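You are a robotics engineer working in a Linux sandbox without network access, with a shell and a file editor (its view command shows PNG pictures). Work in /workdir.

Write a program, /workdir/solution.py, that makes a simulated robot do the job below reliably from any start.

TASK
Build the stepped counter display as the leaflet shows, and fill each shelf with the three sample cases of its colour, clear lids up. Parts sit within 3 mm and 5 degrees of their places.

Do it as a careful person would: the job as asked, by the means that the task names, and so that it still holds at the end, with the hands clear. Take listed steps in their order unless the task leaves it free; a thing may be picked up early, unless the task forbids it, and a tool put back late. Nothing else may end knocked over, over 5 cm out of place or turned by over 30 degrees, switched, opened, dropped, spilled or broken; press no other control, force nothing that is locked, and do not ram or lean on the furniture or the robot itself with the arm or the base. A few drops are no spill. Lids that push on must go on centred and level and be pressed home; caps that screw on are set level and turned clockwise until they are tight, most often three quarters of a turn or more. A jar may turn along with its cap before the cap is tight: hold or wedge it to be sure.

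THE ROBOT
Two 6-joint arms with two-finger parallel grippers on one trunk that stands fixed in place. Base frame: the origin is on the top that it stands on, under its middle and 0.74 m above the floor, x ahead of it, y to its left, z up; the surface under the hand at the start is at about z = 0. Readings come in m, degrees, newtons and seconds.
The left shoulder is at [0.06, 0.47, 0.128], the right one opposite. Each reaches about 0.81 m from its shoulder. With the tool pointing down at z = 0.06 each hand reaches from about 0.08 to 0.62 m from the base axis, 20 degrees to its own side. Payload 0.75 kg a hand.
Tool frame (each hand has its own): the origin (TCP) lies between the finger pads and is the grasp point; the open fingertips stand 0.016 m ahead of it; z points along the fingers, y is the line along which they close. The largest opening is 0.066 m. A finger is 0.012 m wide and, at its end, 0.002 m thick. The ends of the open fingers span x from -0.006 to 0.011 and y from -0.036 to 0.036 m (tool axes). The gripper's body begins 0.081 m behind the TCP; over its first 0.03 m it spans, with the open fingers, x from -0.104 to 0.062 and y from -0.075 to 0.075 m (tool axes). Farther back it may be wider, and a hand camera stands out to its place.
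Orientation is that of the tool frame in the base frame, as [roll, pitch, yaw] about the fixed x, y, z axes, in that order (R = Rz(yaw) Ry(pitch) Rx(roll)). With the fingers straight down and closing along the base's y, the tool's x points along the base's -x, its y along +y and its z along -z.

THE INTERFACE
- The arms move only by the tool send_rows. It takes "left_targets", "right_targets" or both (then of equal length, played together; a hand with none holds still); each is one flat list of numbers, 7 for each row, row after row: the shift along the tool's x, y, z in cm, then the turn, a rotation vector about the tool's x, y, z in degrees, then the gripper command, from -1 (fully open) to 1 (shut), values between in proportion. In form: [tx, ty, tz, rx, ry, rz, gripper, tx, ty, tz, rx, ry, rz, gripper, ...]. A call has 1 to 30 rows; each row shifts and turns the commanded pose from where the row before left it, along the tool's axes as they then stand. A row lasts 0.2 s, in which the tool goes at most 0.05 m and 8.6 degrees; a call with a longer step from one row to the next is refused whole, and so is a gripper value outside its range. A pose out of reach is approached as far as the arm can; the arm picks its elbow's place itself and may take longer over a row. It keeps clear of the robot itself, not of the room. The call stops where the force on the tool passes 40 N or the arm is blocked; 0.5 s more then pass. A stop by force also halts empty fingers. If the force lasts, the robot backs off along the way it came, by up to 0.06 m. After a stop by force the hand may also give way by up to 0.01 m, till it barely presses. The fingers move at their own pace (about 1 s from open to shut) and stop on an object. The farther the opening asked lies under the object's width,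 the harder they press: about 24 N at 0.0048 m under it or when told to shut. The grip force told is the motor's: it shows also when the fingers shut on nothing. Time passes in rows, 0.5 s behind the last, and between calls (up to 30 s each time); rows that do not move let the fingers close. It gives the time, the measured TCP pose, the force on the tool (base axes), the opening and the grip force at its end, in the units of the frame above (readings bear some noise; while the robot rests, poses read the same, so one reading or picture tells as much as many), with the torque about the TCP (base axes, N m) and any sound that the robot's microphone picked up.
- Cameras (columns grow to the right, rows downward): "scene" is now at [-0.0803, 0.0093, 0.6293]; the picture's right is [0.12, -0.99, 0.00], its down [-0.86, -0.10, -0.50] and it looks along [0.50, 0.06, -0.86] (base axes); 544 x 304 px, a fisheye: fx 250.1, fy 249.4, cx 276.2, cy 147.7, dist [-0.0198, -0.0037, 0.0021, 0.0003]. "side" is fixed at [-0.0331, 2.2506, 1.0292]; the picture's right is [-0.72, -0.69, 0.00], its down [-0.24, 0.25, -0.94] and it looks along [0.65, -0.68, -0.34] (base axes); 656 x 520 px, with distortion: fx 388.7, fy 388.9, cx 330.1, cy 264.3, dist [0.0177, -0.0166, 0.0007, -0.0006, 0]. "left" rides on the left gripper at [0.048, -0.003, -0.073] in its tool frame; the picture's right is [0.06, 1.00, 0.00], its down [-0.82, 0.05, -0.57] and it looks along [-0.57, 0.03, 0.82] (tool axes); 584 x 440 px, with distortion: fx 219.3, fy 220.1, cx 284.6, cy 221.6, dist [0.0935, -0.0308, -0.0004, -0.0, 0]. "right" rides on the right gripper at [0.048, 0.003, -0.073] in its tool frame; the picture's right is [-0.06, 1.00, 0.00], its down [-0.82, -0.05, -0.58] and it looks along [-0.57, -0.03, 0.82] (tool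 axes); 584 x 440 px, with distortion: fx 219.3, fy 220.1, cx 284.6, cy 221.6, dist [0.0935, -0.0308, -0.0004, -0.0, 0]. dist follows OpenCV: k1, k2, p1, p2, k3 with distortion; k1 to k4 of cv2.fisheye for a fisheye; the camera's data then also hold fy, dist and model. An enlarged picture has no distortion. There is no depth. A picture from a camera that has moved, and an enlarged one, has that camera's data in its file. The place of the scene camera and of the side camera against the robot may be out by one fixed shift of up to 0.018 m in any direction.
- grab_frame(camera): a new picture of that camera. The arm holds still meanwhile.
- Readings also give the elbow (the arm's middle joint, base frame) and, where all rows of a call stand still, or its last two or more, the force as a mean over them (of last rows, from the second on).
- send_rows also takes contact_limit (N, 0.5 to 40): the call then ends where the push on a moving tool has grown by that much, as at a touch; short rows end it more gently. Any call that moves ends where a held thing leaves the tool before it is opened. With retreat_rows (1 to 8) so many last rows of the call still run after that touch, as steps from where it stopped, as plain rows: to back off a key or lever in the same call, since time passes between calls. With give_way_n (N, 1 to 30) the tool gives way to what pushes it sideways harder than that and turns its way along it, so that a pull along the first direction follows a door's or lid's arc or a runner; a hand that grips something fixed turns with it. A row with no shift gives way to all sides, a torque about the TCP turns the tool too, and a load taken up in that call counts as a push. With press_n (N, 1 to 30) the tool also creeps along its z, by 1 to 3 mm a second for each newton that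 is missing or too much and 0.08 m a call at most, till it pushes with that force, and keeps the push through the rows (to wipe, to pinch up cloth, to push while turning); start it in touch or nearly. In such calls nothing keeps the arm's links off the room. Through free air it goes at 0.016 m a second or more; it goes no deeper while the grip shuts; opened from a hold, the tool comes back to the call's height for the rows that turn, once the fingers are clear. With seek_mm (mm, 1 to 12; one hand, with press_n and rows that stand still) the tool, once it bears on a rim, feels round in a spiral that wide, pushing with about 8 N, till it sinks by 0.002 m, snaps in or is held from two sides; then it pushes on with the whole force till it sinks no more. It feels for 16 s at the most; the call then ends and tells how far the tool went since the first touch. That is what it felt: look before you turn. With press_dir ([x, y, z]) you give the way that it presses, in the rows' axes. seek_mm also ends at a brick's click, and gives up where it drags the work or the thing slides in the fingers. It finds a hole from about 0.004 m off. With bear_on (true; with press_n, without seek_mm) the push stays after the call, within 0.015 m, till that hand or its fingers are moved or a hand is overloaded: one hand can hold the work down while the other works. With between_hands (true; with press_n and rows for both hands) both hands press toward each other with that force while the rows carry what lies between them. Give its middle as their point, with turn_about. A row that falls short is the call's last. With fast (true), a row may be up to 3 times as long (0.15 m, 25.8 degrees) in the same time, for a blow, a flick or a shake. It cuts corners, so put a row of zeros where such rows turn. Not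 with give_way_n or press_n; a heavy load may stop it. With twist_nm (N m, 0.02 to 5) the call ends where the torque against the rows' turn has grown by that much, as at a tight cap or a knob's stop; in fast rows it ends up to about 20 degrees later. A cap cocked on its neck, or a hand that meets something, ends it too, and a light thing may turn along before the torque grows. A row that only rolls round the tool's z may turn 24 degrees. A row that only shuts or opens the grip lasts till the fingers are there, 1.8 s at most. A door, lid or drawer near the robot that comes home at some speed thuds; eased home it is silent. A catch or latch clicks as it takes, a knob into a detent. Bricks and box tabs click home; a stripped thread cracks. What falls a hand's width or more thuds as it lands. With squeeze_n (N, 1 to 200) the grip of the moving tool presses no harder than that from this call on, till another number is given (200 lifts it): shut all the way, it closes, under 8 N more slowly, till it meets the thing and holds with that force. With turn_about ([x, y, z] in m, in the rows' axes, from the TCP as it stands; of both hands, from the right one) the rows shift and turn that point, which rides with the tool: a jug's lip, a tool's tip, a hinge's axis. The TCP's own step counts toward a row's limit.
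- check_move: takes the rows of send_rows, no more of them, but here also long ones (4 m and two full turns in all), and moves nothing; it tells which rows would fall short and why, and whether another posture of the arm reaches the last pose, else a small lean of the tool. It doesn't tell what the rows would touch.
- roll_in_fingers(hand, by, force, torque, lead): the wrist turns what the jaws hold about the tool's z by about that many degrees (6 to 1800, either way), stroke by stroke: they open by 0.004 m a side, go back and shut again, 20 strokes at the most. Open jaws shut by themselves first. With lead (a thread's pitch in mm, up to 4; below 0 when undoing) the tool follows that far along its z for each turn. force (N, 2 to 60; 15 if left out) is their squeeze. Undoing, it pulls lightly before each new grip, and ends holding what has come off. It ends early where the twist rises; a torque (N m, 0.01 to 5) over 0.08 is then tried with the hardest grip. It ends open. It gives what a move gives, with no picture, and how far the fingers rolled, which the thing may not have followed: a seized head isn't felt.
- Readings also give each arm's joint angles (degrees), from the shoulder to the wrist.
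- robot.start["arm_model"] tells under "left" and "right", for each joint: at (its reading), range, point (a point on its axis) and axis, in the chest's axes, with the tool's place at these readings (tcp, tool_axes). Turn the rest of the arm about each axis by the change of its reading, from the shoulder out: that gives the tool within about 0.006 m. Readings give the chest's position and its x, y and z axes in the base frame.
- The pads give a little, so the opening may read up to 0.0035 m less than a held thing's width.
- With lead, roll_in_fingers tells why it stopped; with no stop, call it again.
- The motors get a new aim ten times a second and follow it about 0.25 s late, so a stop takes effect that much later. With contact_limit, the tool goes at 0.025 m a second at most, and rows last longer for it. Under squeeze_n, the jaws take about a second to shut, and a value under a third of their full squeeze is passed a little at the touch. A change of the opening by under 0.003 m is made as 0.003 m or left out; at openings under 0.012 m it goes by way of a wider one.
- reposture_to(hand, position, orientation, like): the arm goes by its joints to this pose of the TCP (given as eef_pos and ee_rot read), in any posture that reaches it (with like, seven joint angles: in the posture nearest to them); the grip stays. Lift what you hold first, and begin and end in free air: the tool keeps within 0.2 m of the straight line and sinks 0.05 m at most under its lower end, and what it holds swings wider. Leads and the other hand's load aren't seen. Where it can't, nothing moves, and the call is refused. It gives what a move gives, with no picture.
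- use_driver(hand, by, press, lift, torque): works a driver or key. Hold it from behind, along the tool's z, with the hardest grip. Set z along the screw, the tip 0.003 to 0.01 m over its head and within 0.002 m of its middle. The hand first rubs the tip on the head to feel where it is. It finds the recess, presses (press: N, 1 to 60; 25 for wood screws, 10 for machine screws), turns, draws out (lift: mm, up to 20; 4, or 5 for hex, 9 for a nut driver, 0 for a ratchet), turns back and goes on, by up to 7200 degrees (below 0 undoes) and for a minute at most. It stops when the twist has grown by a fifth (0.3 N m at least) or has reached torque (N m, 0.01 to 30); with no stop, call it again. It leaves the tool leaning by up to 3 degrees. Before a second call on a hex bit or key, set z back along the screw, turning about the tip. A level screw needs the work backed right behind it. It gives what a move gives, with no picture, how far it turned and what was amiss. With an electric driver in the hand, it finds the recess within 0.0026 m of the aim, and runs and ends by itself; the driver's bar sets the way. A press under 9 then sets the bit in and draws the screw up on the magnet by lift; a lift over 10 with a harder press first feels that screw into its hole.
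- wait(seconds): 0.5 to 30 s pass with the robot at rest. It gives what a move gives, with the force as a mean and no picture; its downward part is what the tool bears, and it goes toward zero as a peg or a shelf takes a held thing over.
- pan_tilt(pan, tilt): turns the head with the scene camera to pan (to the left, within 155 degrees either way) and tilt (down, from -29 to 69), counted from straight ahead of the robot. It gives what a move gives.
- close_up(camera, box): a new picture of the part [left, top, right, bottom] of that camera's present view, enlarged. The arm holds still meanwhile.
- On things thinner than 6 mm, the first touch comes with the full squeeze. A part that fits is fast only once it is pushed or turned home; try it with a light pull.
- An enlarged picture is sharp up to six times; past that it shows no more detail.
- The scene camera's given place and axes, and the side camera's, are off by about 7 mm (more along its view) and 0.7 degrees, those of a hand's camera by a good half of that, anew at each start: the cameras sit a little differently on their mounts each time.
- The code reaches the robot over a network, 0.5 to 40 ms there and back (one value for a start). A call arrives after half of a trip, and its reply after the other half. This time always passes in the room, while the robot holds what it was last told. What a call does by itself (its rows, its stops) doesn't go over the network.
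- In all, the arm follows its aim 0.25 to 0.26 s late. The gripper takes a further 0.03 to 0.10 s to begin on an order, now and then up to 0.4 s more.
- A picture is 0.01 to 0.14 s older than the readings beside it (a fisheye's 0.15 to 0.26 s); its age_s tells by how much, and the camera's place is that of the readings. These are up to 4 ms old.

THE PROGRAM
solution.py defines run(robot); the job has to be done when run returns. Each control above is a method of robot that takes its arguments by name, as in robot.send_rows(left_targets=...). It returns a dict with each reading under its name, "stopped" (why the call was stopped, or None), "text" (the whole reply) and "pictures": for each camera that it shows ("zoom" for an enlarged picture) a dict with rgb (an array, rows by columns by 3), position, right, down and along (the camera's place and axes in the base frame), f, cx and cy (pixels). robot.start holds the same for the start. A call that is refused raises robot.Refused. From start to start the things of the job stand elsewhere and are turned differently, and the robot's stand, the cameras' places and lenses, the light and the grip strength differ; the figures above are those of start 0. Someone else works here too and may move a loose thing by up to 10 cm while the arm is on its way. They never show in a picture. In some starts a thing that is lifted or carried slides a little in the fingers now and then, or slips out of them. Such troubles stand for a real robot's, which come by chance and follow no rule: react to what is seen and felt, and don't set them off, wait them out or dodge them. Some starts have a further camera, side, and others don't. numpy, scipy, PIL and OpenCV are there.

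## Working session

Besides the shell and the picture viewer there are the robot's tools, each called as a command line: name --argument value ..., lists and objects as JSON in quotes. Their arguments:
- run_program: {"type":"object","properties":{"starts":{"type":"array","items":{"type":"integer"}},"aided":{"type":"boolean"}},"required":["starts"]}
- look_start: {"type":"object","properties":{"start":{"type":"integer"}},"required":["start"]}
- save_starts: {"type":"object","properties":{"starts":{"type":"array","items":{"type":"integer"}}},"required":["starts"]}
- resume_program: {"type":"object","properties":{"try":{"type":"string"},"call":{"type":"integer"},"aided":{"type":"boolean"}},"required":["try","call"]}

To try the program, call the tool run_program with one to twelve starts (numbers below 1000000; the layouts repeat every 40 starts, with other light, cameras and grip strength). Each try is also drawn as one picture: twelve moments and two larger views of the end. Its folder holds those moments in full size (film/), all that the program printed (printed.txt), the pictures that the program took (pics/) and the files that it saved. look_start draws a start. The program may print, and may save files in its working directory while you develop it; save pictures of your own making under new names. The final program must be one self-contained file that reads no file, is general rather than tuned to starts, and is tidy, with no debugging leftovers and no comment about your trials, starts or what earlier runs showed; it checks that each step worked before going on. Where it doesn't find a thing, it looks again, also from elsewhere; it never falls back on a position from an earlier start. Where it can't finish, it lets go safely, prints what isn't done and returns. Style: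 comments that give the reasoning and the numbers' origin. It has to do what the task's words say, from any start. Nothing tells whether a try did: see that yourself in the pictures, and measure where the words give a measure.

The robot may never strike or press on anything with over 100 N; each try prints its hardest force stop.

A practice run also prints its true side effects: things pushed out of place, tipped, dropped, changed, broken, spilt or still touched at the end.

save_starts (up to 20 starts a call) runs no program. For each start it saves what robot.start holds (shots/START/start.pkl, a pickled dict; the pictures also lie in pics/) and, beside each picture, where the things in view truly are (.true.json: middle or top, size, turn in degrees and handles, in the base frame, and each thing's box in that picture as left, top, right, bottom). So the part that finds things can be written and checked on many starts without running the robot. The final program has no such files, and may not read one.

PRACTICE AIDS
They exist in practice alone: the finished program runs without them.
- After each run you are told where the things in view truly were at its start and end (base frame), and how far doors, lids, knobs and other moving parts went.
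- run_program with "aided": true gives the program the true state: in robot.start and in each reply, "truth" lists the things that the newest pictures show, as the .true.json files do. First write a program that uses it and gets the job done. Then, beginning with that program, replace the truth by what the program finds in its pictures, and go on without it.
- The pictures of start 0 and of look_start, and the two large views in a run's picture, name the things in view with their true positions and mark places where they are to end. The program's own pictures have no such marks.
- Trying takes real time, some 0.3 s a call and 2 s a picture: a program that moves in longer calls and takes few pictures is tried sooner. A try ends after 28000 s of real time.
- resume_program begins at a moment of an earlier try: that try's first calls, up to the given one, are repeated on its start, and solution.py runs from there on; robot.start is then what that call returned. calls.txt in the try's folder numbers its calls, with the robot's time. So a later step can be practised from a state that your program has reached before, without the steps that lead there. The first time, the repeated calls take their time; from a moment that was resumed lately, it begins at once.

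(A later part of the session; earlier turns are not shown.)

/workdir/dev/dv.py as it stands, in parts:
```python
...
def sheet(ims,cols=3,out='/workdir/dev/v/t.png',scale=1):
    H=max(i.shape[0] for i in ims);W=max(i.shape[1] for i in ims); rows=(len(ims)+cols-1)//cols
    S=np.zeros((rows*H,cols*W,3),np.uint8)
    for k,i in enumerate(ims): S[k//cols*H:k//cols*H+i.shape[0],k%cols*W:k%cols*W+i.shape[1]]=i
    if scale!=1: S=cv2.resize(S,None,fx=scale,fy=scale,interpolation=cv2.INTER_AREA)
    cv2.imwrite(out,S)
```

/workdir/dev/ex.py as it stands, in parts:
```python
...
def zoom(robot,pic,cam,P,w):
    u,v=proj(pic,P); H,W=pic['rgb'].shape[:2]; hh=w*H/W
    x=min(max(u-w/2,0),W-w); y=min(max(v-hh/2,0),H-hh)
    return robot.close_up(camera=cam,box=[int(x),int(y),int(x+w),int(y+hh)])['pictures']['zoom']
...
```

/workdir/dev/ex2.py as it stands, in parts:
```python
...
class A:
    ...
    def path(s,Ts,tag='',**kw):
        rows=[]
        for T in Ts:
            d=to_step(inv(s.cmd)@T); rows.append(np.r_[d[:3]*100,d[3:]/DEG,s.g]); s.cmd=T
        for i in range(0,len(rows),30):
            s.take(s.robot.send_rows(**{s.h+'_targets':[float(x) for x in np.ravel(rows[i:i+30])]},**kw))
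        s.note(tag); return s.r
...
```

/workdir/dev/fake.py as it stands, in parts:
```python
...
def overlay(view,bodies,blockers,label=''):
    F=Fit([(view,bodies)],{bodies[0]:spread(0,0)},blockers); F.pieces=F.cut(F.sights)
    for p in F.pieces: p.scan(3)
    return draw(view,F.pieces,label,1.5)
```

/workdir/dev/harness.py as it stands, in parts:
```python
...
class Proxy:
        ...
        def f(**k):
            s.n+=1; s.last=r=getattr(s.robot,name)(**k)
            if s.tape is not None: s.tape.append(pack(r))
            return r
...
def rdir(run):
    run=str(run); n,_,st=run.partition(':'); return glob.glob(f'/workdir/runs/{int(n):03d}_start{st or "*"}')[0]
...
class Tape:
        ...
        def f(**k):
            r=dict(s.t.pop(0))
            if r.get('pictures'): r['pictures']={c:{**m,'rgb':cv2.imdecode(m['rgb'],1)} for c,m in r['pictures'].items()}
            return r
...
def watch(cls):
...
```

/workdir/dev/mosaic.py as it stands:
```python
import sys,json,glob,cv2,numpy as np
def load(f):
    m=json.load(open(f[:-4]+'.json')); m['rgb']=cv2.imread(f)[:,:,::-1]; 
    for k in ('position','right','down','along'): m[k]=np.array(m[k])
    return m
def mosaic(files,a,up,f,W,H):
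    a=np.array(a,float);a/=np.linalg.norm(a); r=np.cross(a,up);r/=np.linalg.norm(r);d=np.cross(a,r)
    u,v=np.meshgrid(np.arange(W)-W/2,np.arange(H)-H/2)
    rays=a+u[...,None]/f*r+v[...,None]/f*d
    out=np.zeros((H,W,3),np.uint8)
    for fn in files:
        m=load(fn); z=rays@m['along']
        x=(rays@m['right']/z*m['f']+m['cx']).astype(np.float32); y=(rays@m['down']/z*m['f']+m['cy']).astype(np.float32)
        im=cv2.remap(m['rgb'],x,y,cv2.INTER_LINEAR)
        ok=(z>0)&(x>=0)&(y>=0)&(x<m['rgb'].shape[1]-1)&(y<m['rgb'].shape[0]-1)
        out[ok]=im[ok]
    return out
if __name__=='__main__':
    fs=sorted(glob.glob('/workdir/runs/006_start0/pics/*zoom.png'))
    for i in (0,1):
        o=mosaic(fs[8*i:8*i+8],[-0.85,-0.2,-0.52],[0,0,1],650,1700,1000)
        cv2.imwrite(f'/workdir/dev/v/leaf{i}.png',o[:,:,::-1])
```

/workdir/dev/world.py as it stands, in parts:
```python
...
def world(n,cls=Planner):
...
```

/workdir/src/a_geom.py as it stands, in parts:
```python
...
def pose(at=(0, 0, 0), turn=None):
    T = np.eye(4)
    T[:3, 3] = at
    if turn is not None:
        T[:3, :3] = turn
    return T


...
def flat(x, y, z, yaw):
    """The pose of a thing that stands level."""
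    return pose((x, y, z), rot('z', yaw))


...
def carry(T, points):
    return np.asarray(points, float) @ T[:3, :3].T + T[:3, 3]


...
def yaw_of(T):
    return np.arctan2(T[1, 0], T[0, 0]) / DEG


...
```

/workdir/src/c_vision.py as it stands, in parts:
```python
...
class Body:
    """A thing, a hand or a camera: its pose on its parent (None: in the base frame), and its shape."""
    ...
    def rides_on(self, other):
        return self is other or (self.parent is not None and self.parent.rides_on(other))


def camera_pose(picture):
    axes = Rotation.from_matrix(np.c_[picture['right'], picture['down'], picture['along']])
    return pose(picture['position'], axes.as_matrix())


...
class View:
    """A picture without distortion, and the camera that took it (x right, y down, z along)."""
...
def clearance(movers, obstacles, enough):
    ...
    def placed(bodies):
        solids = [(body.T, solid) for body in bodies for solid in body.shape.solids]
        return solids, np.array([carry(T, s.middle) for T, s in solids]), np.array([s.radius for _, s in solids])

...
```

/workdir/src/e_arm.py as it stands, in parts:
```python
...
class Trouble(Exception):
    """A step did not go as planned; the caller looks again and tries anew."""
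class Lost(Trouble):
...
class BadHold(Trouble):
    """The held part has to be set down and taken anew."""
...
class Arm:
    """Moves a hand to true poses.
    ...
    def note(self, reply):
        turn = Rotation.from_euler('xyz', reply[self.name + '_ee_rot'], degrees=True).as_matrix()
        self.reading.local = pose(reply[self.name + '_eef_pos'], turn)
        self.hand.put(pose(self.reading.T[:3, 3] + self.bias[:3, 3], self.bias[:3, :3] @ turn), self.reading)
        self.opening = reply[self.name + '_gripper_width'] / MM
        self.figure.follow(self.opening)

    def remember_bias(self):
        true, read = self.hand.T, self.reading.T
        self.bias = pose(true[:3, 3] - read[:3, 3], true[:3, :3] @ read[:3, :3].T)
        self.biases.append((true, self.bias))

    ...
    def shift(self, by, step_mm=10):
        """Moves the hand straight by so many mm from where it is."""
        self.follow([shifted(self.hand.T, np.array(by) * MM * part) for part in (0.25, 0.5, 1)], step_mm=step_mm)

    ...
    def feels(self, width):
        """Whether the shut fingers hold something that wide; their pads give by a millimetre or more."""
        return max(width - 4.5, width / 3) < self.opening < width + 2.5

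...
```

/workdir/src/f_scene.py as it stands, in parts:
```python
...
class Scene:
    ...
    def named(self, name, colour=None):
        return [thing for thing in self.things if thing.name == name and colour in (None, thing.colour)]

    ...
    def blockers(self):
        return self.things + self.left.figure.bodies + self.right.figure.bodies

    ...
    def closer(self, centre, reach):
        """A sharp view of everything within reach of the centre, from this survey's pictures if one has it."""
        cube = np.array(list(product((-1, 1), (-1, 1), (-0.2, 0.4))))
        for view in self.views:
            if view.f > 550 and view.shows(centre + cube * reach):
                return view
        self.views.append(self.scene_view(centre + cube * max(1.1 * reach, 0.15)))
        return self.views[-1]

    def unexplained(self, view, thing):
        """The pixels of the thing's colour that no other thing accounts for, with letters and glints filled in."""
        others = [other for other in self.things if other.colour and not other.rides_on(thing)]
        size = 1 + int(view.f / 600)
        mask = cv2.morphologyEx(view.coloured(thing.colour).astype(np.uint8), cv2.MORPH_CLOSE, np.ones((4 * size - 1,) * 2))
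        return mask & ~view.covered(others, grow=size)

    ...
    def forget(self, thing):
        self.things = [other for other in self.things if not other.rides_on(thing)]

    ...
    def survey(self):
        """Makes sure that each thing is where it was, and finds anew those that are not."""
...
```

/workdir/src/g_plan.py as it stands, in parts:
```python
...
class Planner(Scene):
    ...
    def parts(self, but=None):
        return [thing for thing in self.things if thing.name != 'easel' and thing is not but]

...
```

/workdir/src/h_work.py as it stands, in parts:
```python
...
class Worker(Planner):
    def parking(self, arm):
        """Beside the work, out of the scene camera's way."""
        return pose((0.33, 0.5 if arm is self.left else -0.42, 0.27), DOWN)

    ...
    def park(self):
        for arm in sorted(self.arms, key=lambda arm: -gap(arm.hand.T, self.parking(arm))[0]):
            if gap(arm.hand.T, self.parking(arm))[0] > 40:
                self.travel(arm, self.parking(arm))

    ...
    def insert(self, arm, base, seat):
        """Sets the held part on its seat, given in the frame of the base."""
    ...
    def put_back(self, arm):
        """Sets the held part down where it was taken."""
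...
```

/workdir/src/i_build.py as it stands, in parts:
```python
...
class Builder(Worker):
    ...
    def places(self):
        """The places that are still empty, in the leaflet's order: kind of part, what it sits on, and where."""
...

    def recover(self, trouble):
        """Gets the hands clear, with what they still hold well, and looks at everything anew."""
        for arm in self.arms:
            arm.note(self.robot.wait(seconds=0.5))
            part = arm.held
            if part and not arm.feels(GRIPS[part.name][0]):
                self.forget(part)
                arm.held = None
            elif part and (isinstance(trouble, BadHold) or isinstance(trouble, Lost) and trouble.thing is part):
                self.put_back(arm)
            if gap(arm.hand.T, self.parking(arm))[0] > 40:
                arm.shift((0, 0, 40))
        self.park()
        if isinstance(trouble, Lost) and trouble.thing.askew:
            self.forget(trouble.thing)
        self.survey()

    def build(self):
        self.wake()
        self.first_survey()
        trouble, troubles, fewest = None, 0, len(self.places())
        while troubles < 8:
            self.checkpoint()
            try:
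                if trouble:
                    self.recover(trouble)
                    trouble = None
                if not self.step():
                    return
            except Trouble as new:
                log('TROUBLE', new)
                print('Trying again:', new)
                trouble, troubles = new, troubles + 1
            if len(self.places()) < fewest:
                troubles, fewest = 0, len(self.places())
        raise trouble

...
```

```bash
cd /workdir; sed -i 's/if view.f > 550 and/if view.f > 700 and/' src/f_scene.py
cat >> src/i_build.py <<'E'

    def finish(self):
        """Sets down what a hand still holds and gets both clear; tells what is not done."""
        for _ in range(3):
            try:
                self.clear_hands(True)
                break
            except (Trouble, self.robot.Refused) as trouble:
                print('While letting go:', trouble)
        if not self.named('plinth'):
            return ['everything']
        return [f'{colour} {name}' for name, colour, _, _ in self.places()]


def run(robot):
    builder = Builder(robot)
    try:
        builder.build()
    except (Trouble, robot.Refused) as trouble:
        print('Giving up:', trouble)
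    undone = builder.finish()
    print('Not in place: ' + ', '.join(undone) if undone else 'The display is built and filled.')
E
python3 - <<'E'
s=open('/workdir/src/i_build.py').read()
a=s.index('    def recover('); b=s.index('    def build(')
s=s[:a]+'''    def clear_hands(self, put_back):
        """Takes both hands away from the work. A part that is still held stays so, or is put back."""
        for arm in self.arms:
            arm.note(self.robot.wait(seconds=0.5))
            if arm.held and not arm.feels(GRIPS[arm.held.name][0]):
                self.forget(arm.held)
                arm.held = None
            if gap(arm.hand.T, self.parking(arm))[0] > 40:
                arm.shift((0, 0, 40), 6)
            if arm.held and put_back:
                self.put_back(arm)
        self.park()

    def recover(self, trouble):
        lost = trouble.thing if isinstance(trouble, Lost) else None
        self.clear_hands(isinstance(trouble, BadHold) or any(lost is arm.held for arm in self.arms if arm.held))
        if lost and lost.askew:
            self.forget(lost)
        self.survey()

'''+s[b:]
open('/workdir/src/i_build.py','w').write(s)
E
cat > dev/whole.py <<'E'
import sys; sys.path.insert(0,'/workdir/dev')
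from harness import *
import i_build
watch(i_build.Builder)
@guarded
def run(robot): i_build.run(Proxy(robot))
E
cp dev/whole.py solution.py; python3 -c "import solution"
```

```text
(no output)
```

run_program --starts '[0,10,5,3]'

```text
start 0: the program ran to its end; ended at 107 s after 75 calls; force stops 0; side effects: show cheek is still touched; picture: runs/038_start0/film.png
truly, at the start (base frame, m): display plinth middle [0.52, 0.017, 0.011], turned 100.0 degrees; stepped cheek middle [0.53, 0.187, 0.055], turned 90.0 degrees; stepped cheek middle [0.53, 0.235, 0.055], turned 90.0 degrees; display shelf middle [0.562, -0.266, 0.009], turned 102.0 degrees; sample case middle [0.53, 0.345, 0.013], turned 83.0 degrees; sample case middle [0.605, 0.285, 0.013], turned 83.0 degrees; sample case middle [0.364, 0.391, 0.009], turned 147.0 degrees; display shelf middle [0.49, -0.282, 0.009], turned 102.0 degrees; sample case middle [0.605, 0.405, 0.013], turned 93.0 degrees; sample case middle [0.427, 0.28, 0.013], turned -6.0 degrees; sample case middle [0.53, 0.285, 0.013], turned 98.0 degrees; display shelf middle [0.635, -0.251, 0.009], turned 102.0 degrees; sample case middle [0.469, 0.39, 0.013], turned 44.0 degrees; sample case middle [0.552, 0.422, 0.013], turned 163.0 degrees; sample case middle [0.605, 0.345, 0.013], turned 88.0 degrees; header sign middle [0.429, -0.294, 0.042], turned 102.0 degrees
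truly, at the end (base frame, m): display plinth middle [0.454, -0.001, 0.011], turned 40.0 degrees; stepped cheek middle [0.53, 0.187, 0.055], turned 90.0 degrees; stepped cheek middle [0.386, -0.061, 0.09], turned 40.0 degrees; display shelf middle [0.562, -0.266, 0.009], turned 102.0 degrees; sample case middle [0.53, 0.345, 0.013], turned 83.0 degrees; sample case middle [0.605, 0.285, 0.013], turned 83.0 degrees; sample case middle [0.364, 0.391, 0.009], turned 147.0 degrees; display shelf middle [0.49, -0.282, 0.009], turned 102.0 degrees; sample case middle [0.605, 0.405, 0.013], turned 93.0 degrees; sample case middle [0.427, 0.28, 0.013], turned -6.0 degrees; sample case middle [0.53, 0.285, 0.013], turned 98.0 degrees; display shelf middle [0.635, -0.251, 0.009], turned 102.0 degrees; sample case middle [0.469, 0.39, 0.013], turned 44.0 degrees; sample case middle [0.552, 0.422, 0.013], turned 163.0 degrees; sample case middle [0.605, 0.345, 0.013], turned 88.0 degrees; header sign middle [0.429, -0.294, 0.042], turned 102.0 degrees
le "/workdir/src/h_work.py", line 188, in look
    if self.ease(arm, aim() @ inv(part.T) @ arm.hand.T, GRIPS[part.name][0], []) < -0.3:
       ~~~~~~~~~^^^^^^^^^^^^^^^^^^^^^^^^^^^^^^^^^^^^^^^^^^^^^^^^^^^^^^^^^^^^^^^^
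  File "/workdir/src/g_plan.py", line 43, in ease
    ease = min(ease, (arm.room(T, opening, self.parts() if parts is None else parts, 5) - 0.5) / 4.5)
                      ~~~~~~~~^^^^^^^^^^^^^^^^^^^^^^^^^^^^^^^^^^^^^^^^^^^^^^^^^^^^^^^^^
  File "/workdir/src/e_arm.py", line 191, in room
    return clearance(self.ghost.bodies + carried, obstacles, enough * MM) / MM
           ~~~~~~~~~^^^^^^^^^^^^^^^^^^^^^^^^^^^^^^^^^^^^^^^^^^^^^^^^^^^^^
  File "/workdir/src/c_vision.py", line 247, in clearance
    apart = norm(here[:, None] - there) - size[:, None] - bulk
                 ~~~~~~~~~~~~~~^~~~~~~
ValueError: operands could not be broadcast together with shapes (12,1,3) (0,)

start 10: the program ran to its end; ended at 133 s after 94 calls; force stops 0; side effects: show cheek is still touched; show cheek does not stay where it was left; picture: runs/038_start10/film.png
truly, at the start (base frame, m): display plinth middle [0.522, 0.014, 0.011], turned 94.0 degrees; stepped cheek middle [0.53, 0.187, 0.055], turned 90.0 degrees; stepped cheek middle [0.53, 0.235, 0.055], turned 90.0 degrees; display shelf middle [0.547, -0.284, 0.009], turned 77.0 degrees; sample case middle [0.489, 0.335, 0.013], turned -175.0 degrees; sample case middle [0.569, 0.278, 0.013], turned 104.0 degrees; sample case middle [0.432, 0.414, 0.013], turned 13.0 degrees; display shelf middle [0.475, -0.268, 0.009], turned 77.0 degrees; sample case middle [0.605, 0.405, 0.013], turned 93.0 degrees; sample case middle [0.369, 0.278, 0.009], turned -88.0 degrees; sample case middle [0.426, 0.284, 0.013], turned 112.0 degrees; display shelf middle [0.62, -0.3, 0.009], turned 77.0 degrees; sample case middle [0.365, 0.388, 0.009], turned -65.0 degrees; sample case middle [0.516, 0.427, 0.013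], turned -130.0 degrees; sample case middle [0.605, 0.345, 0.013], turned 88.0 degrees; header sign middle [0.415, -0.255, 0.042], turned 77.0 degrees
truly, at the end (base frame, m): display plinth middle [0.43, 0.002, 0.011], turned 29.0 degrees; stepped cheek middle [0.368, -0.044, 0.091], turned 29.0 degrees; stepped cheek middle [0.53, 0.235, 0.055], turned 90.0 degrees; display shelf middle [0.547, -0.284, 0.009], turned 77.0 degrees; sample case middle [0.489, 0.335, 0.013], turned -175.0 degrees; sample case middle [0.569, 0.278, 0.013], turned 104.0 degrees; sample case middle [0.432, 0.414, 0.013], turned 13.0 degrees; display shelf middle [0.475, -0.268, 0.009], turned 77.0 degrees; sample case middle [0.605, 0.405, 0.013], turned 93.0 degrees; sample case middle [0.369, 0.278, 0.009], turned -88.0 degrees; sample case middle [0.426, 0.284, 0.013], turned 112.0 degrees; display shelf middle [0.62, -0.3, 0.009], turned 77.0 degrees; sample case middle [0.365, 0.388, 0.009], turned -65.0 degrees; sample case middle [0.516, 0.427, 0.013], turned -130.0 degrees; sample case middle [0.605, 0.345, 0.013], turned 88.0 degrees; header sign middle [0.415, -0.255, 0.042], turned 77.0 degrees
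le "/workdir/src/h_work.py", line 188, in look
    if self.ease(arm, aim() @ inv(part.T) @ arm.hand.T, GRIPS[part.name][0], []) < -0.3:
       ~~~~~~~~~^^^^^^^^^^^^^^^^^^^^^^^^^^^^^^^^^^^^^^^^^^^^^^^^^^^^^^^^^^^^^^^^
  File "/workdir/src/g_plan.py", line 43, in ease
    ease = min(ease, (arm.room(T, opening, self.parts() if parts is None else parts, 5) - 0.5) / 4.5)
                      ~~~~~~~~^^^^^^^^^^^^^^^^^^^^^^^^^^^^^^^^^^^^^^^^^^^^^^^^^^^^^^^^^
  File "/workdir/src/e_arm.py", line 191, in room
    return clearance(self.ghost.bodies + carried, obstacles, enough * MM) / MM
           ~~~~~~~~~^^^^^^^^^^^^^^^^^^^^^^^^^^^^^^^^^^^^^^^^^^^^^^^^^^^^^
  File "/workdir/src/c_vision.py", line 247, in clearance
    apart = norm(here[:, None] - there) - size[:, None] - bulk
                 ~~~~~~~~~~~~~~^~~~~~~
ValueError: operands could not be broadcast together with shapes (12,1,3) (0,)

start 5: the program ran to its end; ended at 136 s after 100 calls; force stops 0; side effects: show cheek is still touched; picture: runs/038_start5/film.png
truly, at the start (base frame, m): display plinth middle [0.618, 0.015, 0.011], turned -83.0 degrees; stepped cheek middle [0.53, 0.187, 0.055], turned 90.0 degrees; stepped cheek middle [0.53, 0.235, 0.055], turned 90.0 degrees; display shelf middle [0.526, -0.262, 0.009], turned 90.0 degrees; sample case middle [0.367, 0.315, 0.009], turned 11.0 degrees; sample case middle [0.51, 0.327, 0.013], turned -99.0 degrees; sample case middle [0.455, 0.405, 0.013], turned 83.0 degrees; display shelf middle [0.452, -0.261, 0.009], turned 90.0 degrees; sample case middle [0.605, 0.405, 0.013], turned 93.0 degrees; sample case middle [0.455, 0.285, 0.013], turned 93.0 degrees; sample case middle [0.36, 0.394, 0.009], turned -61.0 degrees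; display shelf middle [0.6, -0.262, 0.009], turned 90.0 degrees; sample case middle [0.455, 0.345, 0.013], turned 98.0 degrees; sample case middle [0.515, 0.385, 0.013], turned 165.0 degrees; sample case middle [0.586, 0.349, 0.013], turned 159.0 degrees; header sign middle [0.39, -0.261, 0.042], turned 90.0 degrees
truly, at the end (base frame, m): display plinth middle [0.444, 0.014, 0.011], turned -149.0 degrees; stepped cheek middle [0.53, 0.187, 0.055], turned 90.0 degrees; stepped cheek middle [0.365, -0.033, 0.094], turned 31.0 degrees; display shelf middle [0.526, -0.262, 0.009], turned 90.0 degrees; sample case middle [0.367, 0.315, 0.009], turned 11.0 degrees; sample case middle [0.51, 0.327, 0.013], turned -99.0 degrees; sample case middle [0.455, 0.405, 0.013], turned 83.0 degrees; display shelf middle [0.452, -0.261, 0.009], turned 90.0 degrees; sample case middle [0.605, 0.405, 0.013], turned 93.0 degrees; sample case middle [0.455, 0.285, 0.013], turned 93.0 degrees; sample case middle [0.36, 0.394, 0.009], turned -61.0 degrees; display shelf middle [0.6, -0.262, 0.009], turned 90.0 degrees; sample case middle [0.455, 0.345, 0.013], turned 98.0 degrees; sample case middle [0.515, 0.385, 0.013], turned 165.0 degrees; sample case middle [0.586, 0.349, 0.013], turned 159.0 degrees; header sign middle [0.39, -0.261, 0.042], turned 90.0 degrees
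le "/workdir/src/h_work.py", line 188, in look
    if self.ease(arm, aim() @ inv(part.T) @ arm.hand.T, GRIPS[part.name][0], []) < -0.3:
       ~~~~~~~~~^^^^^^^^^^^^^^^^^^^^^^^^^^^^^^^^^^^^^^^^^^^^^^^^^^^^^^^^^^^^^^^^
  File "/workdir/src/g_plan.py", line 43, in ease
    ease = min(ease, (arm.room(T, opening, self.parts() if parts is None else parts, 5) - 0.5) / 4.5)
                      ~~~~~~~~^^^^^^^^^^^^^^^^^^^^^^^^^^^^^^^^^^^^^^^^^^^^^^^^^^^^^^^^^
  File "/workdir/src/e_arm.py", line 191, in room
    return clearance(self.ghost.bodies + carried, obstacles, enough * MM) / MM
           ~~~~~~~~~^^^^^^^^^^^^^^^^^^^^^^^^^^^^^^^^^^^^^^^^^^^^^^^^^^^^^
  File "/workdir/src/c_vision.py", line 247, in clearance
    apart = norm(here[:, None] - there) - size[:, None] - bulk
                 ~~~~~~~~~~~~~~^~~~~~~
ValueError: operands could not be broadcast together with shapes (12,1,3) (0,)

start 3: the program ran to its end; ended at 106 s after 76 calls; force stops 0; side effects: show cheek is still touched; show cheek does not stay where it was left; picture: runs/038_start3/film.png
truly, at the start (base frame, m): display plinth middle [0.513, -0.043, 0.011], turned 87.0 degrees; stepped cheek middle [0.53, 0.137, 0.055], turned 90.0 degrees; stepped cheek middle [0.53, 0.185, 0.055], turned 90.0 degrees; display shelf middle [0.546, -0.344, 0.009], turned 98.0 degrees; sample case middle [0.521, 0.317, 0.013], turned -127.0 degrees; sample case middle [0.605, 0.235, 0.013], turned 83.0 degrees; sample case middle [0.455, 0.355, 0.013], turned 83.0 degrees; display shelf middle [0.473, -0.353, 0.009], turned 98.0 degrees; sample case middle [0.586, 0.345, 0.013], turned 88.0 degrees; sample case middle [0.455, 0.235, 0.013], turned 93.0 degrees; sample case middle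 [0.53, 0.235, 0.013], turned 98.0 degrees; display shelf middle [0.619, -0.334, 0.009], turned 98.0 degrees; sample case middle [0.455, 0.295, 0.013], turned 98.0 degrees; sample case middle [0.361, 0.233, 0.009], turned 82.0 degrees; sample case middle [0.605, 0.295, 0.013], turned 88.0 degrees; header sign middle [0.411, -0.362, 0.042], turned 98.0 degrees
truly, at the end (base frame, m): display plinth middle [0.446, -0.037, 0.011], turned 32.0 degrees; stepped cheek middle [0.371, -0.073, 0.089], turned 32.0 degrees; stepped cheek middle [0.53, 0.185, 0.055], turned 90.0 degrees; display shelf middle [0.546, -0.344, 0.009], turned 98.0 degrees; sample case middle [0.521, 0.317, 0.013], turned -127.0 degrees; sample case middle [0.605, 0.235, 0.013], turned 83.0 degrees; sample case middle [0.455, 0.355, 0.013], turned 83.0 degrees; display shelf middle [0.473, -0.353, 0.009], turned 98.0 degrees; sample case middle [0.586, 0.345, 0.013], turned 88.0 degrees; sample case middle [0.455, 0.235, 0.013], turned 93.0 degrees; sample case middle [0.53, 0.235, 0.013], turned 98.0 degrees; display shelf middle [0.619, -0.334, 0.009], turned 98.0 degrees; sample case middle [0.455, 0.295, 0.013], turned 98.0 degrees; sample case middle [0.361, 0.233, 0.009], turned 82.0 degrees; sample case middle [0.605, 0.295, 0.013], turned 88.0 degrees; header sign middle [0.411, -0.362, 0.042], turned 98.0 degrees
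le "/workdir/src/h_work.py", line 188, in look
    if self.ease(arm, aim() @ inv(part.T) @ arm.hand.T, GRIPS[part.name][0], []) < -0.3:
       ~~~~~~~~~^^^^^^^^^^^^^^^^^^^^^^^^^^^^^^^^^^^^^^^^^^^^^^^^^^^^^^^^^^^^^^^^
  File "/workdir/src/g_plan.py", line 43, in ease
    ease = min(ease, (arm.room(T, opening, self.parts() if parts is None else parts, 5) - 0.5) / 4.5)
                      ~~~~~~~~^^^^^^^^^^^^^^^^^^^^^^^^^^^^^^^^^^^^^^^^^^^^^^^^^^^^^^^^^
  File "/workdir/src/e_arm.py", line 191, in room
    return clearance(self.ghost.bodies + carried, obstacles, enough * MM) / MM
           ~~~~~~~~~^^^^^^^^^^^^^^^^^^^^^^^^^^^^^^^^^^^^^^^^^^^^^^^^^^^^^
  File "/workdir/src/c_vision.py", line 247, in clearance
    apart = norm(here[:, None] - there) - size[:, None] - bulk
                 ~~~~~~~~~~~~~~^~~~~~~
ValueError: operands could not be broadcast together with shapes (12,1,3) (0,)
```

```bash
cd /workdir; python3 - <<'E'
s=open('src/c_vision.py').read()
s=s.replace("""        return solids, np.array([carry(T, s.middle) for T, s in solids]), np.array([s.radius for _, s in solids])""","""        return solids, np.reshape([carry(T, s.middle) for T, s in solids], (-1, 3)), np.array([s.radius for _, s in solids])""")
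open('src/c_vision.py','w').write(s)
E
dev/lg 38:10 . 170 | grep -v "^find\|^refind case\|STATE"; for n in 0 5 3; do dev/lg 38:$n 'fingers|GONE|TROUB|stand|now' 100; done
```

```text
fingers 0.89 [1.5 -4.0 -6.1 -0.3 -0.2 0.5]
fingers 0.88 [0.7 -1.2 6.6 0.2 -0.1 0.2]
head [-0.   -0.   -9.39 -0.01  0.39  0.  ]
easel [291.4  44.6   0.3] 0.0 0.61
tray [540.3 312.9   1.1] 0.2 0.82
tray [ 536.  -271.5    1.8] 167.9 0.67
refind plinth wood q0.73 c1.00 [-0.1 0.0 0.0 0.0 0.1 -0.0] 
refind shelf yellow q0.91 c1.00 [-0.0 -0.2 0.2 -0.0 0.1 0.0] 
refind shelf pink q0.91 c1.00 [-0.3 -0.3 0.1 -0.0 0.1 0.0] 
refind cheek wood q0.79 c0.96 [-0.0 -0.1 -0.0 0.0 -0.0 -0.0] 
refind cheek wood q0.81 c1.00 [-0.0 -0.1 0.0 0.0 -0.0 -0.0] 
refind easel None q0.62 c1.00 [-0.5 0.2 0.5 0.1 0.0 0.1] 
refind tray None q0.67 c1.00 [-1.3 -3.6 1.2 0.2 0.0 0.1] 
refind header blue q0.57 c0.26 [5.5 9.8 0.7 0.0 -0.0 -0.1] GONE
refind shelf teal q0.91 c0.86 [0.3 0.0 -0.0 -0.0 0.0 0.0] 
refind tray None q0.82 c1.00 [-1.6 -0.3 -0.3 0.0 -0.2 -0.1] 
stand 0.64 [440.0 10.0 0.0 0.0 0.0 -60.0] -63.946325430161764
stroke left [1.1 88.0 28.1 0.0 168.0 0.0] 7 7
look left plinth q0.74 all0.74 [[30 42 57]]  hand [2.1 6.7 -1.5 0.2 -4.4 -0.8] 
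look left plinth q0.74 all0.74 [[70 66 66]]  hand [0.2 6.1 -0.9 -0.4 -4.2 -0.5] 
at plinth [-0.9 -1.0 -3.6 -0.9 -0.3 0.2]
opening 18.2
refind plinth wood q0.82 c1.00 [-6.9 11.9 -0.6 0.1 0.1 0.8] 
  now [455.2 25.8 0.0 0.0 0.0 -59.4] -0.6026306043561149
stroke right [-4.5 -88.0 27.5 -180.0 0.0 0.0] 2 2
look right plinth q0.78 all0.78 [[9 40 41]]  hand [-5.6 -12.1 -5.1 0.0 -6.1 -1.8] 
look right plinth q0.85 all0.85 [[90 90 90]]  hand [-5.9 -10.9 -2.4 -0.9 -6.6 -1.8] 
at plinth [-0.4 0.2 -0.6 -0.9 -0.5 -0.1]
opening 18.2
refind plinth wood q0.81 c1.00 [0.9 0.6 -0.9 0.1 0.1 -0.6] 
  now [443.7 9.1 0.0 0.0 0.0 -60.6] 0.5870753761638206
FILL cheek wood [0.0 -88.0 9.0] left 0.86 [542.1 193.9 4.0 0.0 0.0 0.2] [-37.8 0.0 64.5 0.0 172.0 0.0]
look left cheek q0.74 all0.79 [[38 167 107]]  hand [-14.0 7.0 1.9 -0.4 0.0 -0.6] 
look left cheek q0.68 all0.80 [[182 184]]  hand [-13.2 7.2 2.8 -0.4 -0.2 -0.7] 
at cheek [-0.1 -0.4 0.0 1.0 -0.9 -0.3]
opening 4.8
lifted 4.8 [541.5 193.5 37.6 -1.0 0.2 0.7]
look left plinth q0.78 all0.72 [[158 158] [82 81 82] [22 116 125]] held0.62 hand [-2.1 15.5 1.1 -0.2 -0.0 -0.6] [-0.3 0.1 0.6 0.2 -0.2 0.2]
  seen [8.8 8.1 30.7 -3.8 1.5 -0.2]
fingers 0.9 [-4.3 3.3 4.7 -0.1 -0.0 -0.1]
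fingers 0.87 [1.8 4.1 -1.4 -0.3 -0.0 0.3]
stand 0.32 [450.0 10.0 0.0 0.0 0.0 -50.0] -59.75559359758399
  now [447.9 5.8 0.0 0.0 0.0 -49.5] -0.4885482928488223
fingers 0.9 [-1.2 1.1 1.6 0.1 0.0 -0.1]
fingers 0.92 [5.5 2.0 -1.3 -0.2 0.1 0.2]
stand 0.55 [450.0 -0.0 0.0 0.0 0.0 -60.0] -66.46623557991803
  now [468.4 -6.4 0.0 0.0 0.0 -52.3] -7.733754563405235
  now [449.2 -0.1 0.0 0.0 0.0 -59.6] -0.42261499065867625
fingers 0.82 [-1.5 -0.9 10.8 0.2 0.2 -0.5]
fingers 0.92 [-1.1 0.4 5.4 0.2 0.1 -0.3]
stand 0.23 [440.0 -50.0 0.0 0.0 0.0 -60.0] -56.186209662512596
  now [444.2 -50.0 0.0 0.0 0.0 120.5] -0.5119036106548407
```

```bash
cd /workdir; dev/lg 38:10 'header' 170; dev/lg 38:10 'refind case' | awk '{printf "%s %s; ",$4,$5}'; cd dev; cat > sv.py <<'E'
# python3 sv.py RUN:start STATE pic pic ... : the state's things drawn on the run's scene zooms
from harness import *
from fake import overlay
s,n=pickle.load(open(f'{rdir(sys.argv[1])}/state_{sys.argv[2]}.pkl','rb')); ims=[]
from mosaic import load
for k in sys.argv[3:]:
    m=load(glob.glob(f'{rdir(sys.argv[1])}/pics/{int(k):03d}_*.png')[0])
    v=View(m,Body('c',local=pose(turn=camera_pose(m)[:3,:3]),parent=s.head),s.white); ims.append(overlay(v,s.things,s.blockers(),k))
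sheet(ims,min(3,len(ims)),scale=0.85)
E
python3 - <<'E'
import json,glob
print([(f.split('/')[-1][:3],round(json.load(open(f))['f'])) for f in sorted(glob.glob('/workdir/runs/038_start10/pics/*zoom.json'))][:22])
E
```

```text
find header blue [ 431.8 -249.6    1.5] 168 q0.76 c0.88
refind header blue q0.57 c0.26 [5.5 9.8 0.7 0.0 -0.0 -0.1] GONE
find header blue [ 425.6 -258.3    4.2] 168 q0.75 c0.13
find header blue [ 425.9 -258.4    4. ] 168 q0.77 c0.13
q0.57 c0.99; q0.59 c1.00; q0.54 c0.81; q0.53 c0.94; q0.56 c0.85; q0.56 c0.82; q0.49 c0.94; q0.57 c0.95; q0.48 c0.96; [('012', 376), ('015', 375), ('016', 268), ('018', 1140), ('019', 1267), ('020', 1149), ('021', 961), ('023', 1009), ('024', 904), ('025', 267), ('027', 1162), ('028', 1245), ('029', 1207), ('030', 1259), ('031', 267), ('032', 667), ('033', 1054), ('034', 791), ('035', 907), ('039', 227), ('043', 227), ('063', 954)]
```

```bash
cd /workdir/dev; python3 - <<'E'
from harness import *
from fake import overlay
from mosaic import load
s,n=pickle.load(open(f'{rdir("38:10")}/state_1.pkl','rb')); ims=[]
def V(k):
    m=load(glob.glob(f'{rdir("38:10")}/pics/{int(k):03d}_*.png')[0])
    return View(m,Body('c',local=pose(turn=camera_pose(m)[:3,:3]),parent=s.head),s.white)
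h=s.named('header')[0]; v=V(23)
ims.append(overlay(v,s.things,s.blockers(),'a')); h.local=flat(.4259,-.2584,.004,yaw_of(h.T)); ims.append(overlay(v,[h],s.blockers(),'b'))
ims=[cv2.resize(i[200:544,100:544],None,fx=1.5,fy=1.5) for i in ims]
sheet(ims+[overlay(V(16),s.things,s.blockers(),'w')],3,scale=0.8)
E
```

```text
(no output)
```

View /workdir/dev/v/t.png

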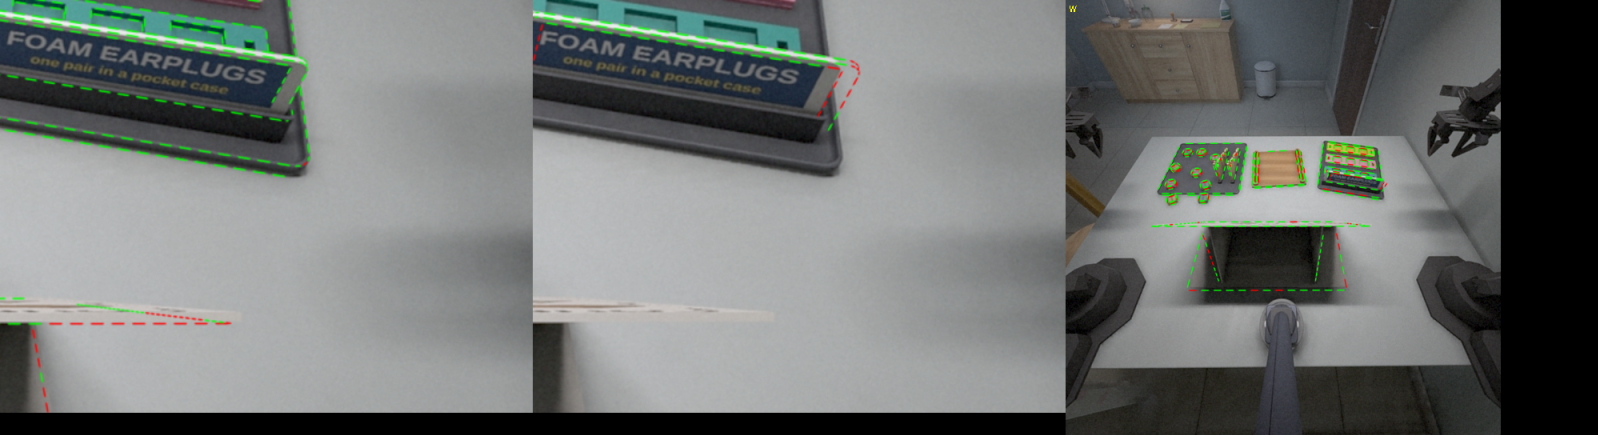

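```bash
cd /workdir; python3 - <<'E'
s=open('src/f_scene.py').read()
s=s.replace("""        others = [other for other in self.things if other.colour and not other.rides_on(thing)]
        size =""","""        # Wood and yellow are alike, and they also show in the print and in glints on other parts.
        others = [other for other in self.things if other.colour and not other.rides_on(thing)
                  and thing.colour in ('wood', 'yellow', other.colour)]
        size =""")
open('src/f_scene.py','w').write(s)
E
cat > dev/smoke.py <<'E'
# runs the whole job without vision on an ideal robot; python3 smoke.py start [trouble probability]
from world import *
import a_geom,e_arm,f_scene,g_plan,h_work,i_build,random,time
from i_build import *
V='v' in sys.argv
for m in (e_arm,f_scene,g_plan,h_work,i_build): m.log=lambda *a:print(*a) if V and a[0] in('FILL','stand','TROUBLE','easel','stroke') else None
p=float(sys.argv[2]); random.seed(int(sys.argv[1]))
class B(Builder):
    def wake(s): pass
    def first_survey(s): pass
    def survey(s): pass
    def refind(s,t,r): return True
    def look(s,arm,target,first=False,site=None):
        arm.note(s.robot.wait()); arm.remember_bias()
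        if random.random()<p: raise random.choice([Trouble('x'),BadHold('y'),Lost(arm.held or s.plinth)])
Arm.feels=lambda s,w:True
s=world(int(sys.argv[1]),B); t=time.time()
i_build.Builder=lambda r:s
for c in s.named('holder'): c.put(c.T,s.named('tray')[0])
i_build.run(s.robot); print(round(time.time()-t),'s')
E
cd dev; (python3 smoke.py 19 0 v 2>&1 | cut -c1-150 | tail -32 > v/a.txt &  python3 smoke.py 0 0.1 2>&1 | tail -30 | uniq -c > v/b.txt; wait); cat v/a.txt v/b.txt
```

```text
stand 0.05 [440.0, -30.0, 0.0, 0.0, 0.0, -70.0] -70.0
stroke right [-4.5, -88.0, 27.5, -180.0, 0.0, 0.0] 8 8
stroke right [-4.5, -88.0, 27.5, -180.0, 0.0, 0.0] 1 1
stroke right [-4.5, -88.0, 27.5, -180.0, 0.0, 0.0] 1 1
stroke right [-4.5, -88.0, 27.5, -180.0, 0.0, 0.0] 1 1
stroke right [-4.5, -88.0, 27.5, -180.0, 0.0, 0.0] 1 1
stroke right [-4.5, -88.0, 27.5, -180.0, 0.0, 0.0] 1 1
FILL cheek wood [0.0, -88.0, 9.0] left 0.83 [542.0, 177.0, 4.0, 0.0, 0.0, 1.0] [-40.1, 0.0, 64.6, 0.0, 164.0, 0.0]
FILL cheek wood [0.0, 88.0, 9.0] left 0.87 [543.0, 129.0, 4.0, 0.0, 0.0, 1.0] [-42.4, 0.0, 64.4, 0.0, 156.0, 0.0]
easel [-35.0, 0.0, 0.0, 0.0, 0.0, 0.0]
stand 0.11 [440.0, -30.0, 0.0, 0.0, 0.0, 110.0] -180.05981752973702
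stroke right [-1.1, -88.0, 28.1, -179.0, 0.0, 18.8] 6 19
stroke right [-1.1, 88.0, 28.1, -179.0, 0.0, 18.8] 13 13
stroke right [4.5, 88.0, 27.5, 0.0, 180.0, 0.0] 1 1
stroke right [4.5, 88.0, 27.5, 0.0, 180.0, 0.0] 1 1
stroke right [4.5, 88.0, 27.5, 0.0, 180.0, 0.0] 1 1
stroke right [4.5, 88.0, 27.5, 0.0, 180.0, 0.0] 1 1
FILL shelf pink [60.0, 0.0, 33.0] right 0.22 [566.0, -286.0, 4.0, 0.0, 0.0, -4.0] [0.0, -29.8, 20.1, -119.3, 119.3, 15.7]
FILL shelf teal [8.0, 0.0, 55.0] right 0.53 [492.0, -281.0, 4.0, 0.0, 0.0, -4.0] [0.0, -11.9, 19.8, -124.7, 124.7, 5.4]
FILL shelf yellow [-44.0, 0.0, 77.0] right 0.5 [640.0, -292.0, 4.0, 0.0, 0.0, -4.0] [0.0, -28.3, 20.0, -122.0, 122.0, 10.7]
FILL case pink [0.0, 54.0, 4.0] left 0.82 [361.0, 230.0, 0.0, 0.0, 0.0, 125.0] [0.0, 1.7, 27.5, -122.0, 122.0, 10.7]
FILL case pink [0.0, -54.0, 4.0] left 0.79 [613.0, 349.0, 4.0, 0.0, 0.0, 4.0] [-0.0, -1.7, 27.5, 122.0, 122.0, -10.7]
FILL case pink [0.0, 0.0, 4.0] left 0.82 [368.0, 334.0, 0.0, -0.0, -0.0, -99.0] [0.0, 1.7, 27.5, -122.0, 122.0, 10.7]
FILL case teal [0.0, 54.0, 4.0] left 0.56 [616.0, 229.0, 4.0, 0.0, 0.0, -6.0] [-2.7, 0.0, 27.4, 0.0, 155.0, -0.0]
FILL case teal [0.0, -54.0, 4.0] left 0.56 [466.0, 225.0, 4.0, 0.0, 0.0, 4.0] [2.7, -0.0, 27.4, -175.7, 0.0, 39.0]
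FILL case teal [0.0, 0.0, 4.0] left 0.64 [538.0, 347.0, 4.0, 0.0, 0.0, -1.0] [0.0, 1.2, 27.6, 116.4, 116.4, -20.5]
FILL case yellow [0.0, 54.0, 4.0] left 0.36 [446.0, 311.0, 4.0, 0.0, 0.0, -76.0] [5.5, -0.0, 26.7, -171.7, 0.0, 54.1]
FILL case yellow [0.0, -54.0, 4.0] left 0.35 [541.0, 227.0, 4.0, 0.0, 0.0, 9.0] [0.0, 6.8, 26.1, 104.1, 104.1, -37.9]
FILL case yellow [0.0, 0.0, 4.0] left 0.4 [615.0, 289.0, 4.0, 0.0, 0.0, -1.0] [0.0, 5.5, 26.7, 107.3, 107.3, -33.8]
FILL header blue [-77.0, 0.0, 81.0] right 0.23 [431.0, -276.0, 4.0, 0.0, 0.0, -4.0] [-0.0, -48.1, 66.5, -100.8, 100.8, 41.8]
The display is built and filled.
18 s
      1 Trying again: the shelf is not where it was
      1 Trying again: the case is not where it was
      2 Trying again: y
      1 Trying again: the case is not where it was
      1 Trying again: the plinth is not where it was
      1 Trying again: the case is not where it was
      1 Trying again: y
      1 Trying again: the case is not where it was
      2 Trying again: x
      1 Trying again: the plinth is not where it was
      1 Trying again: y
      2 Trying again: x
      1 The display is built and filled.
      1 16 s
```

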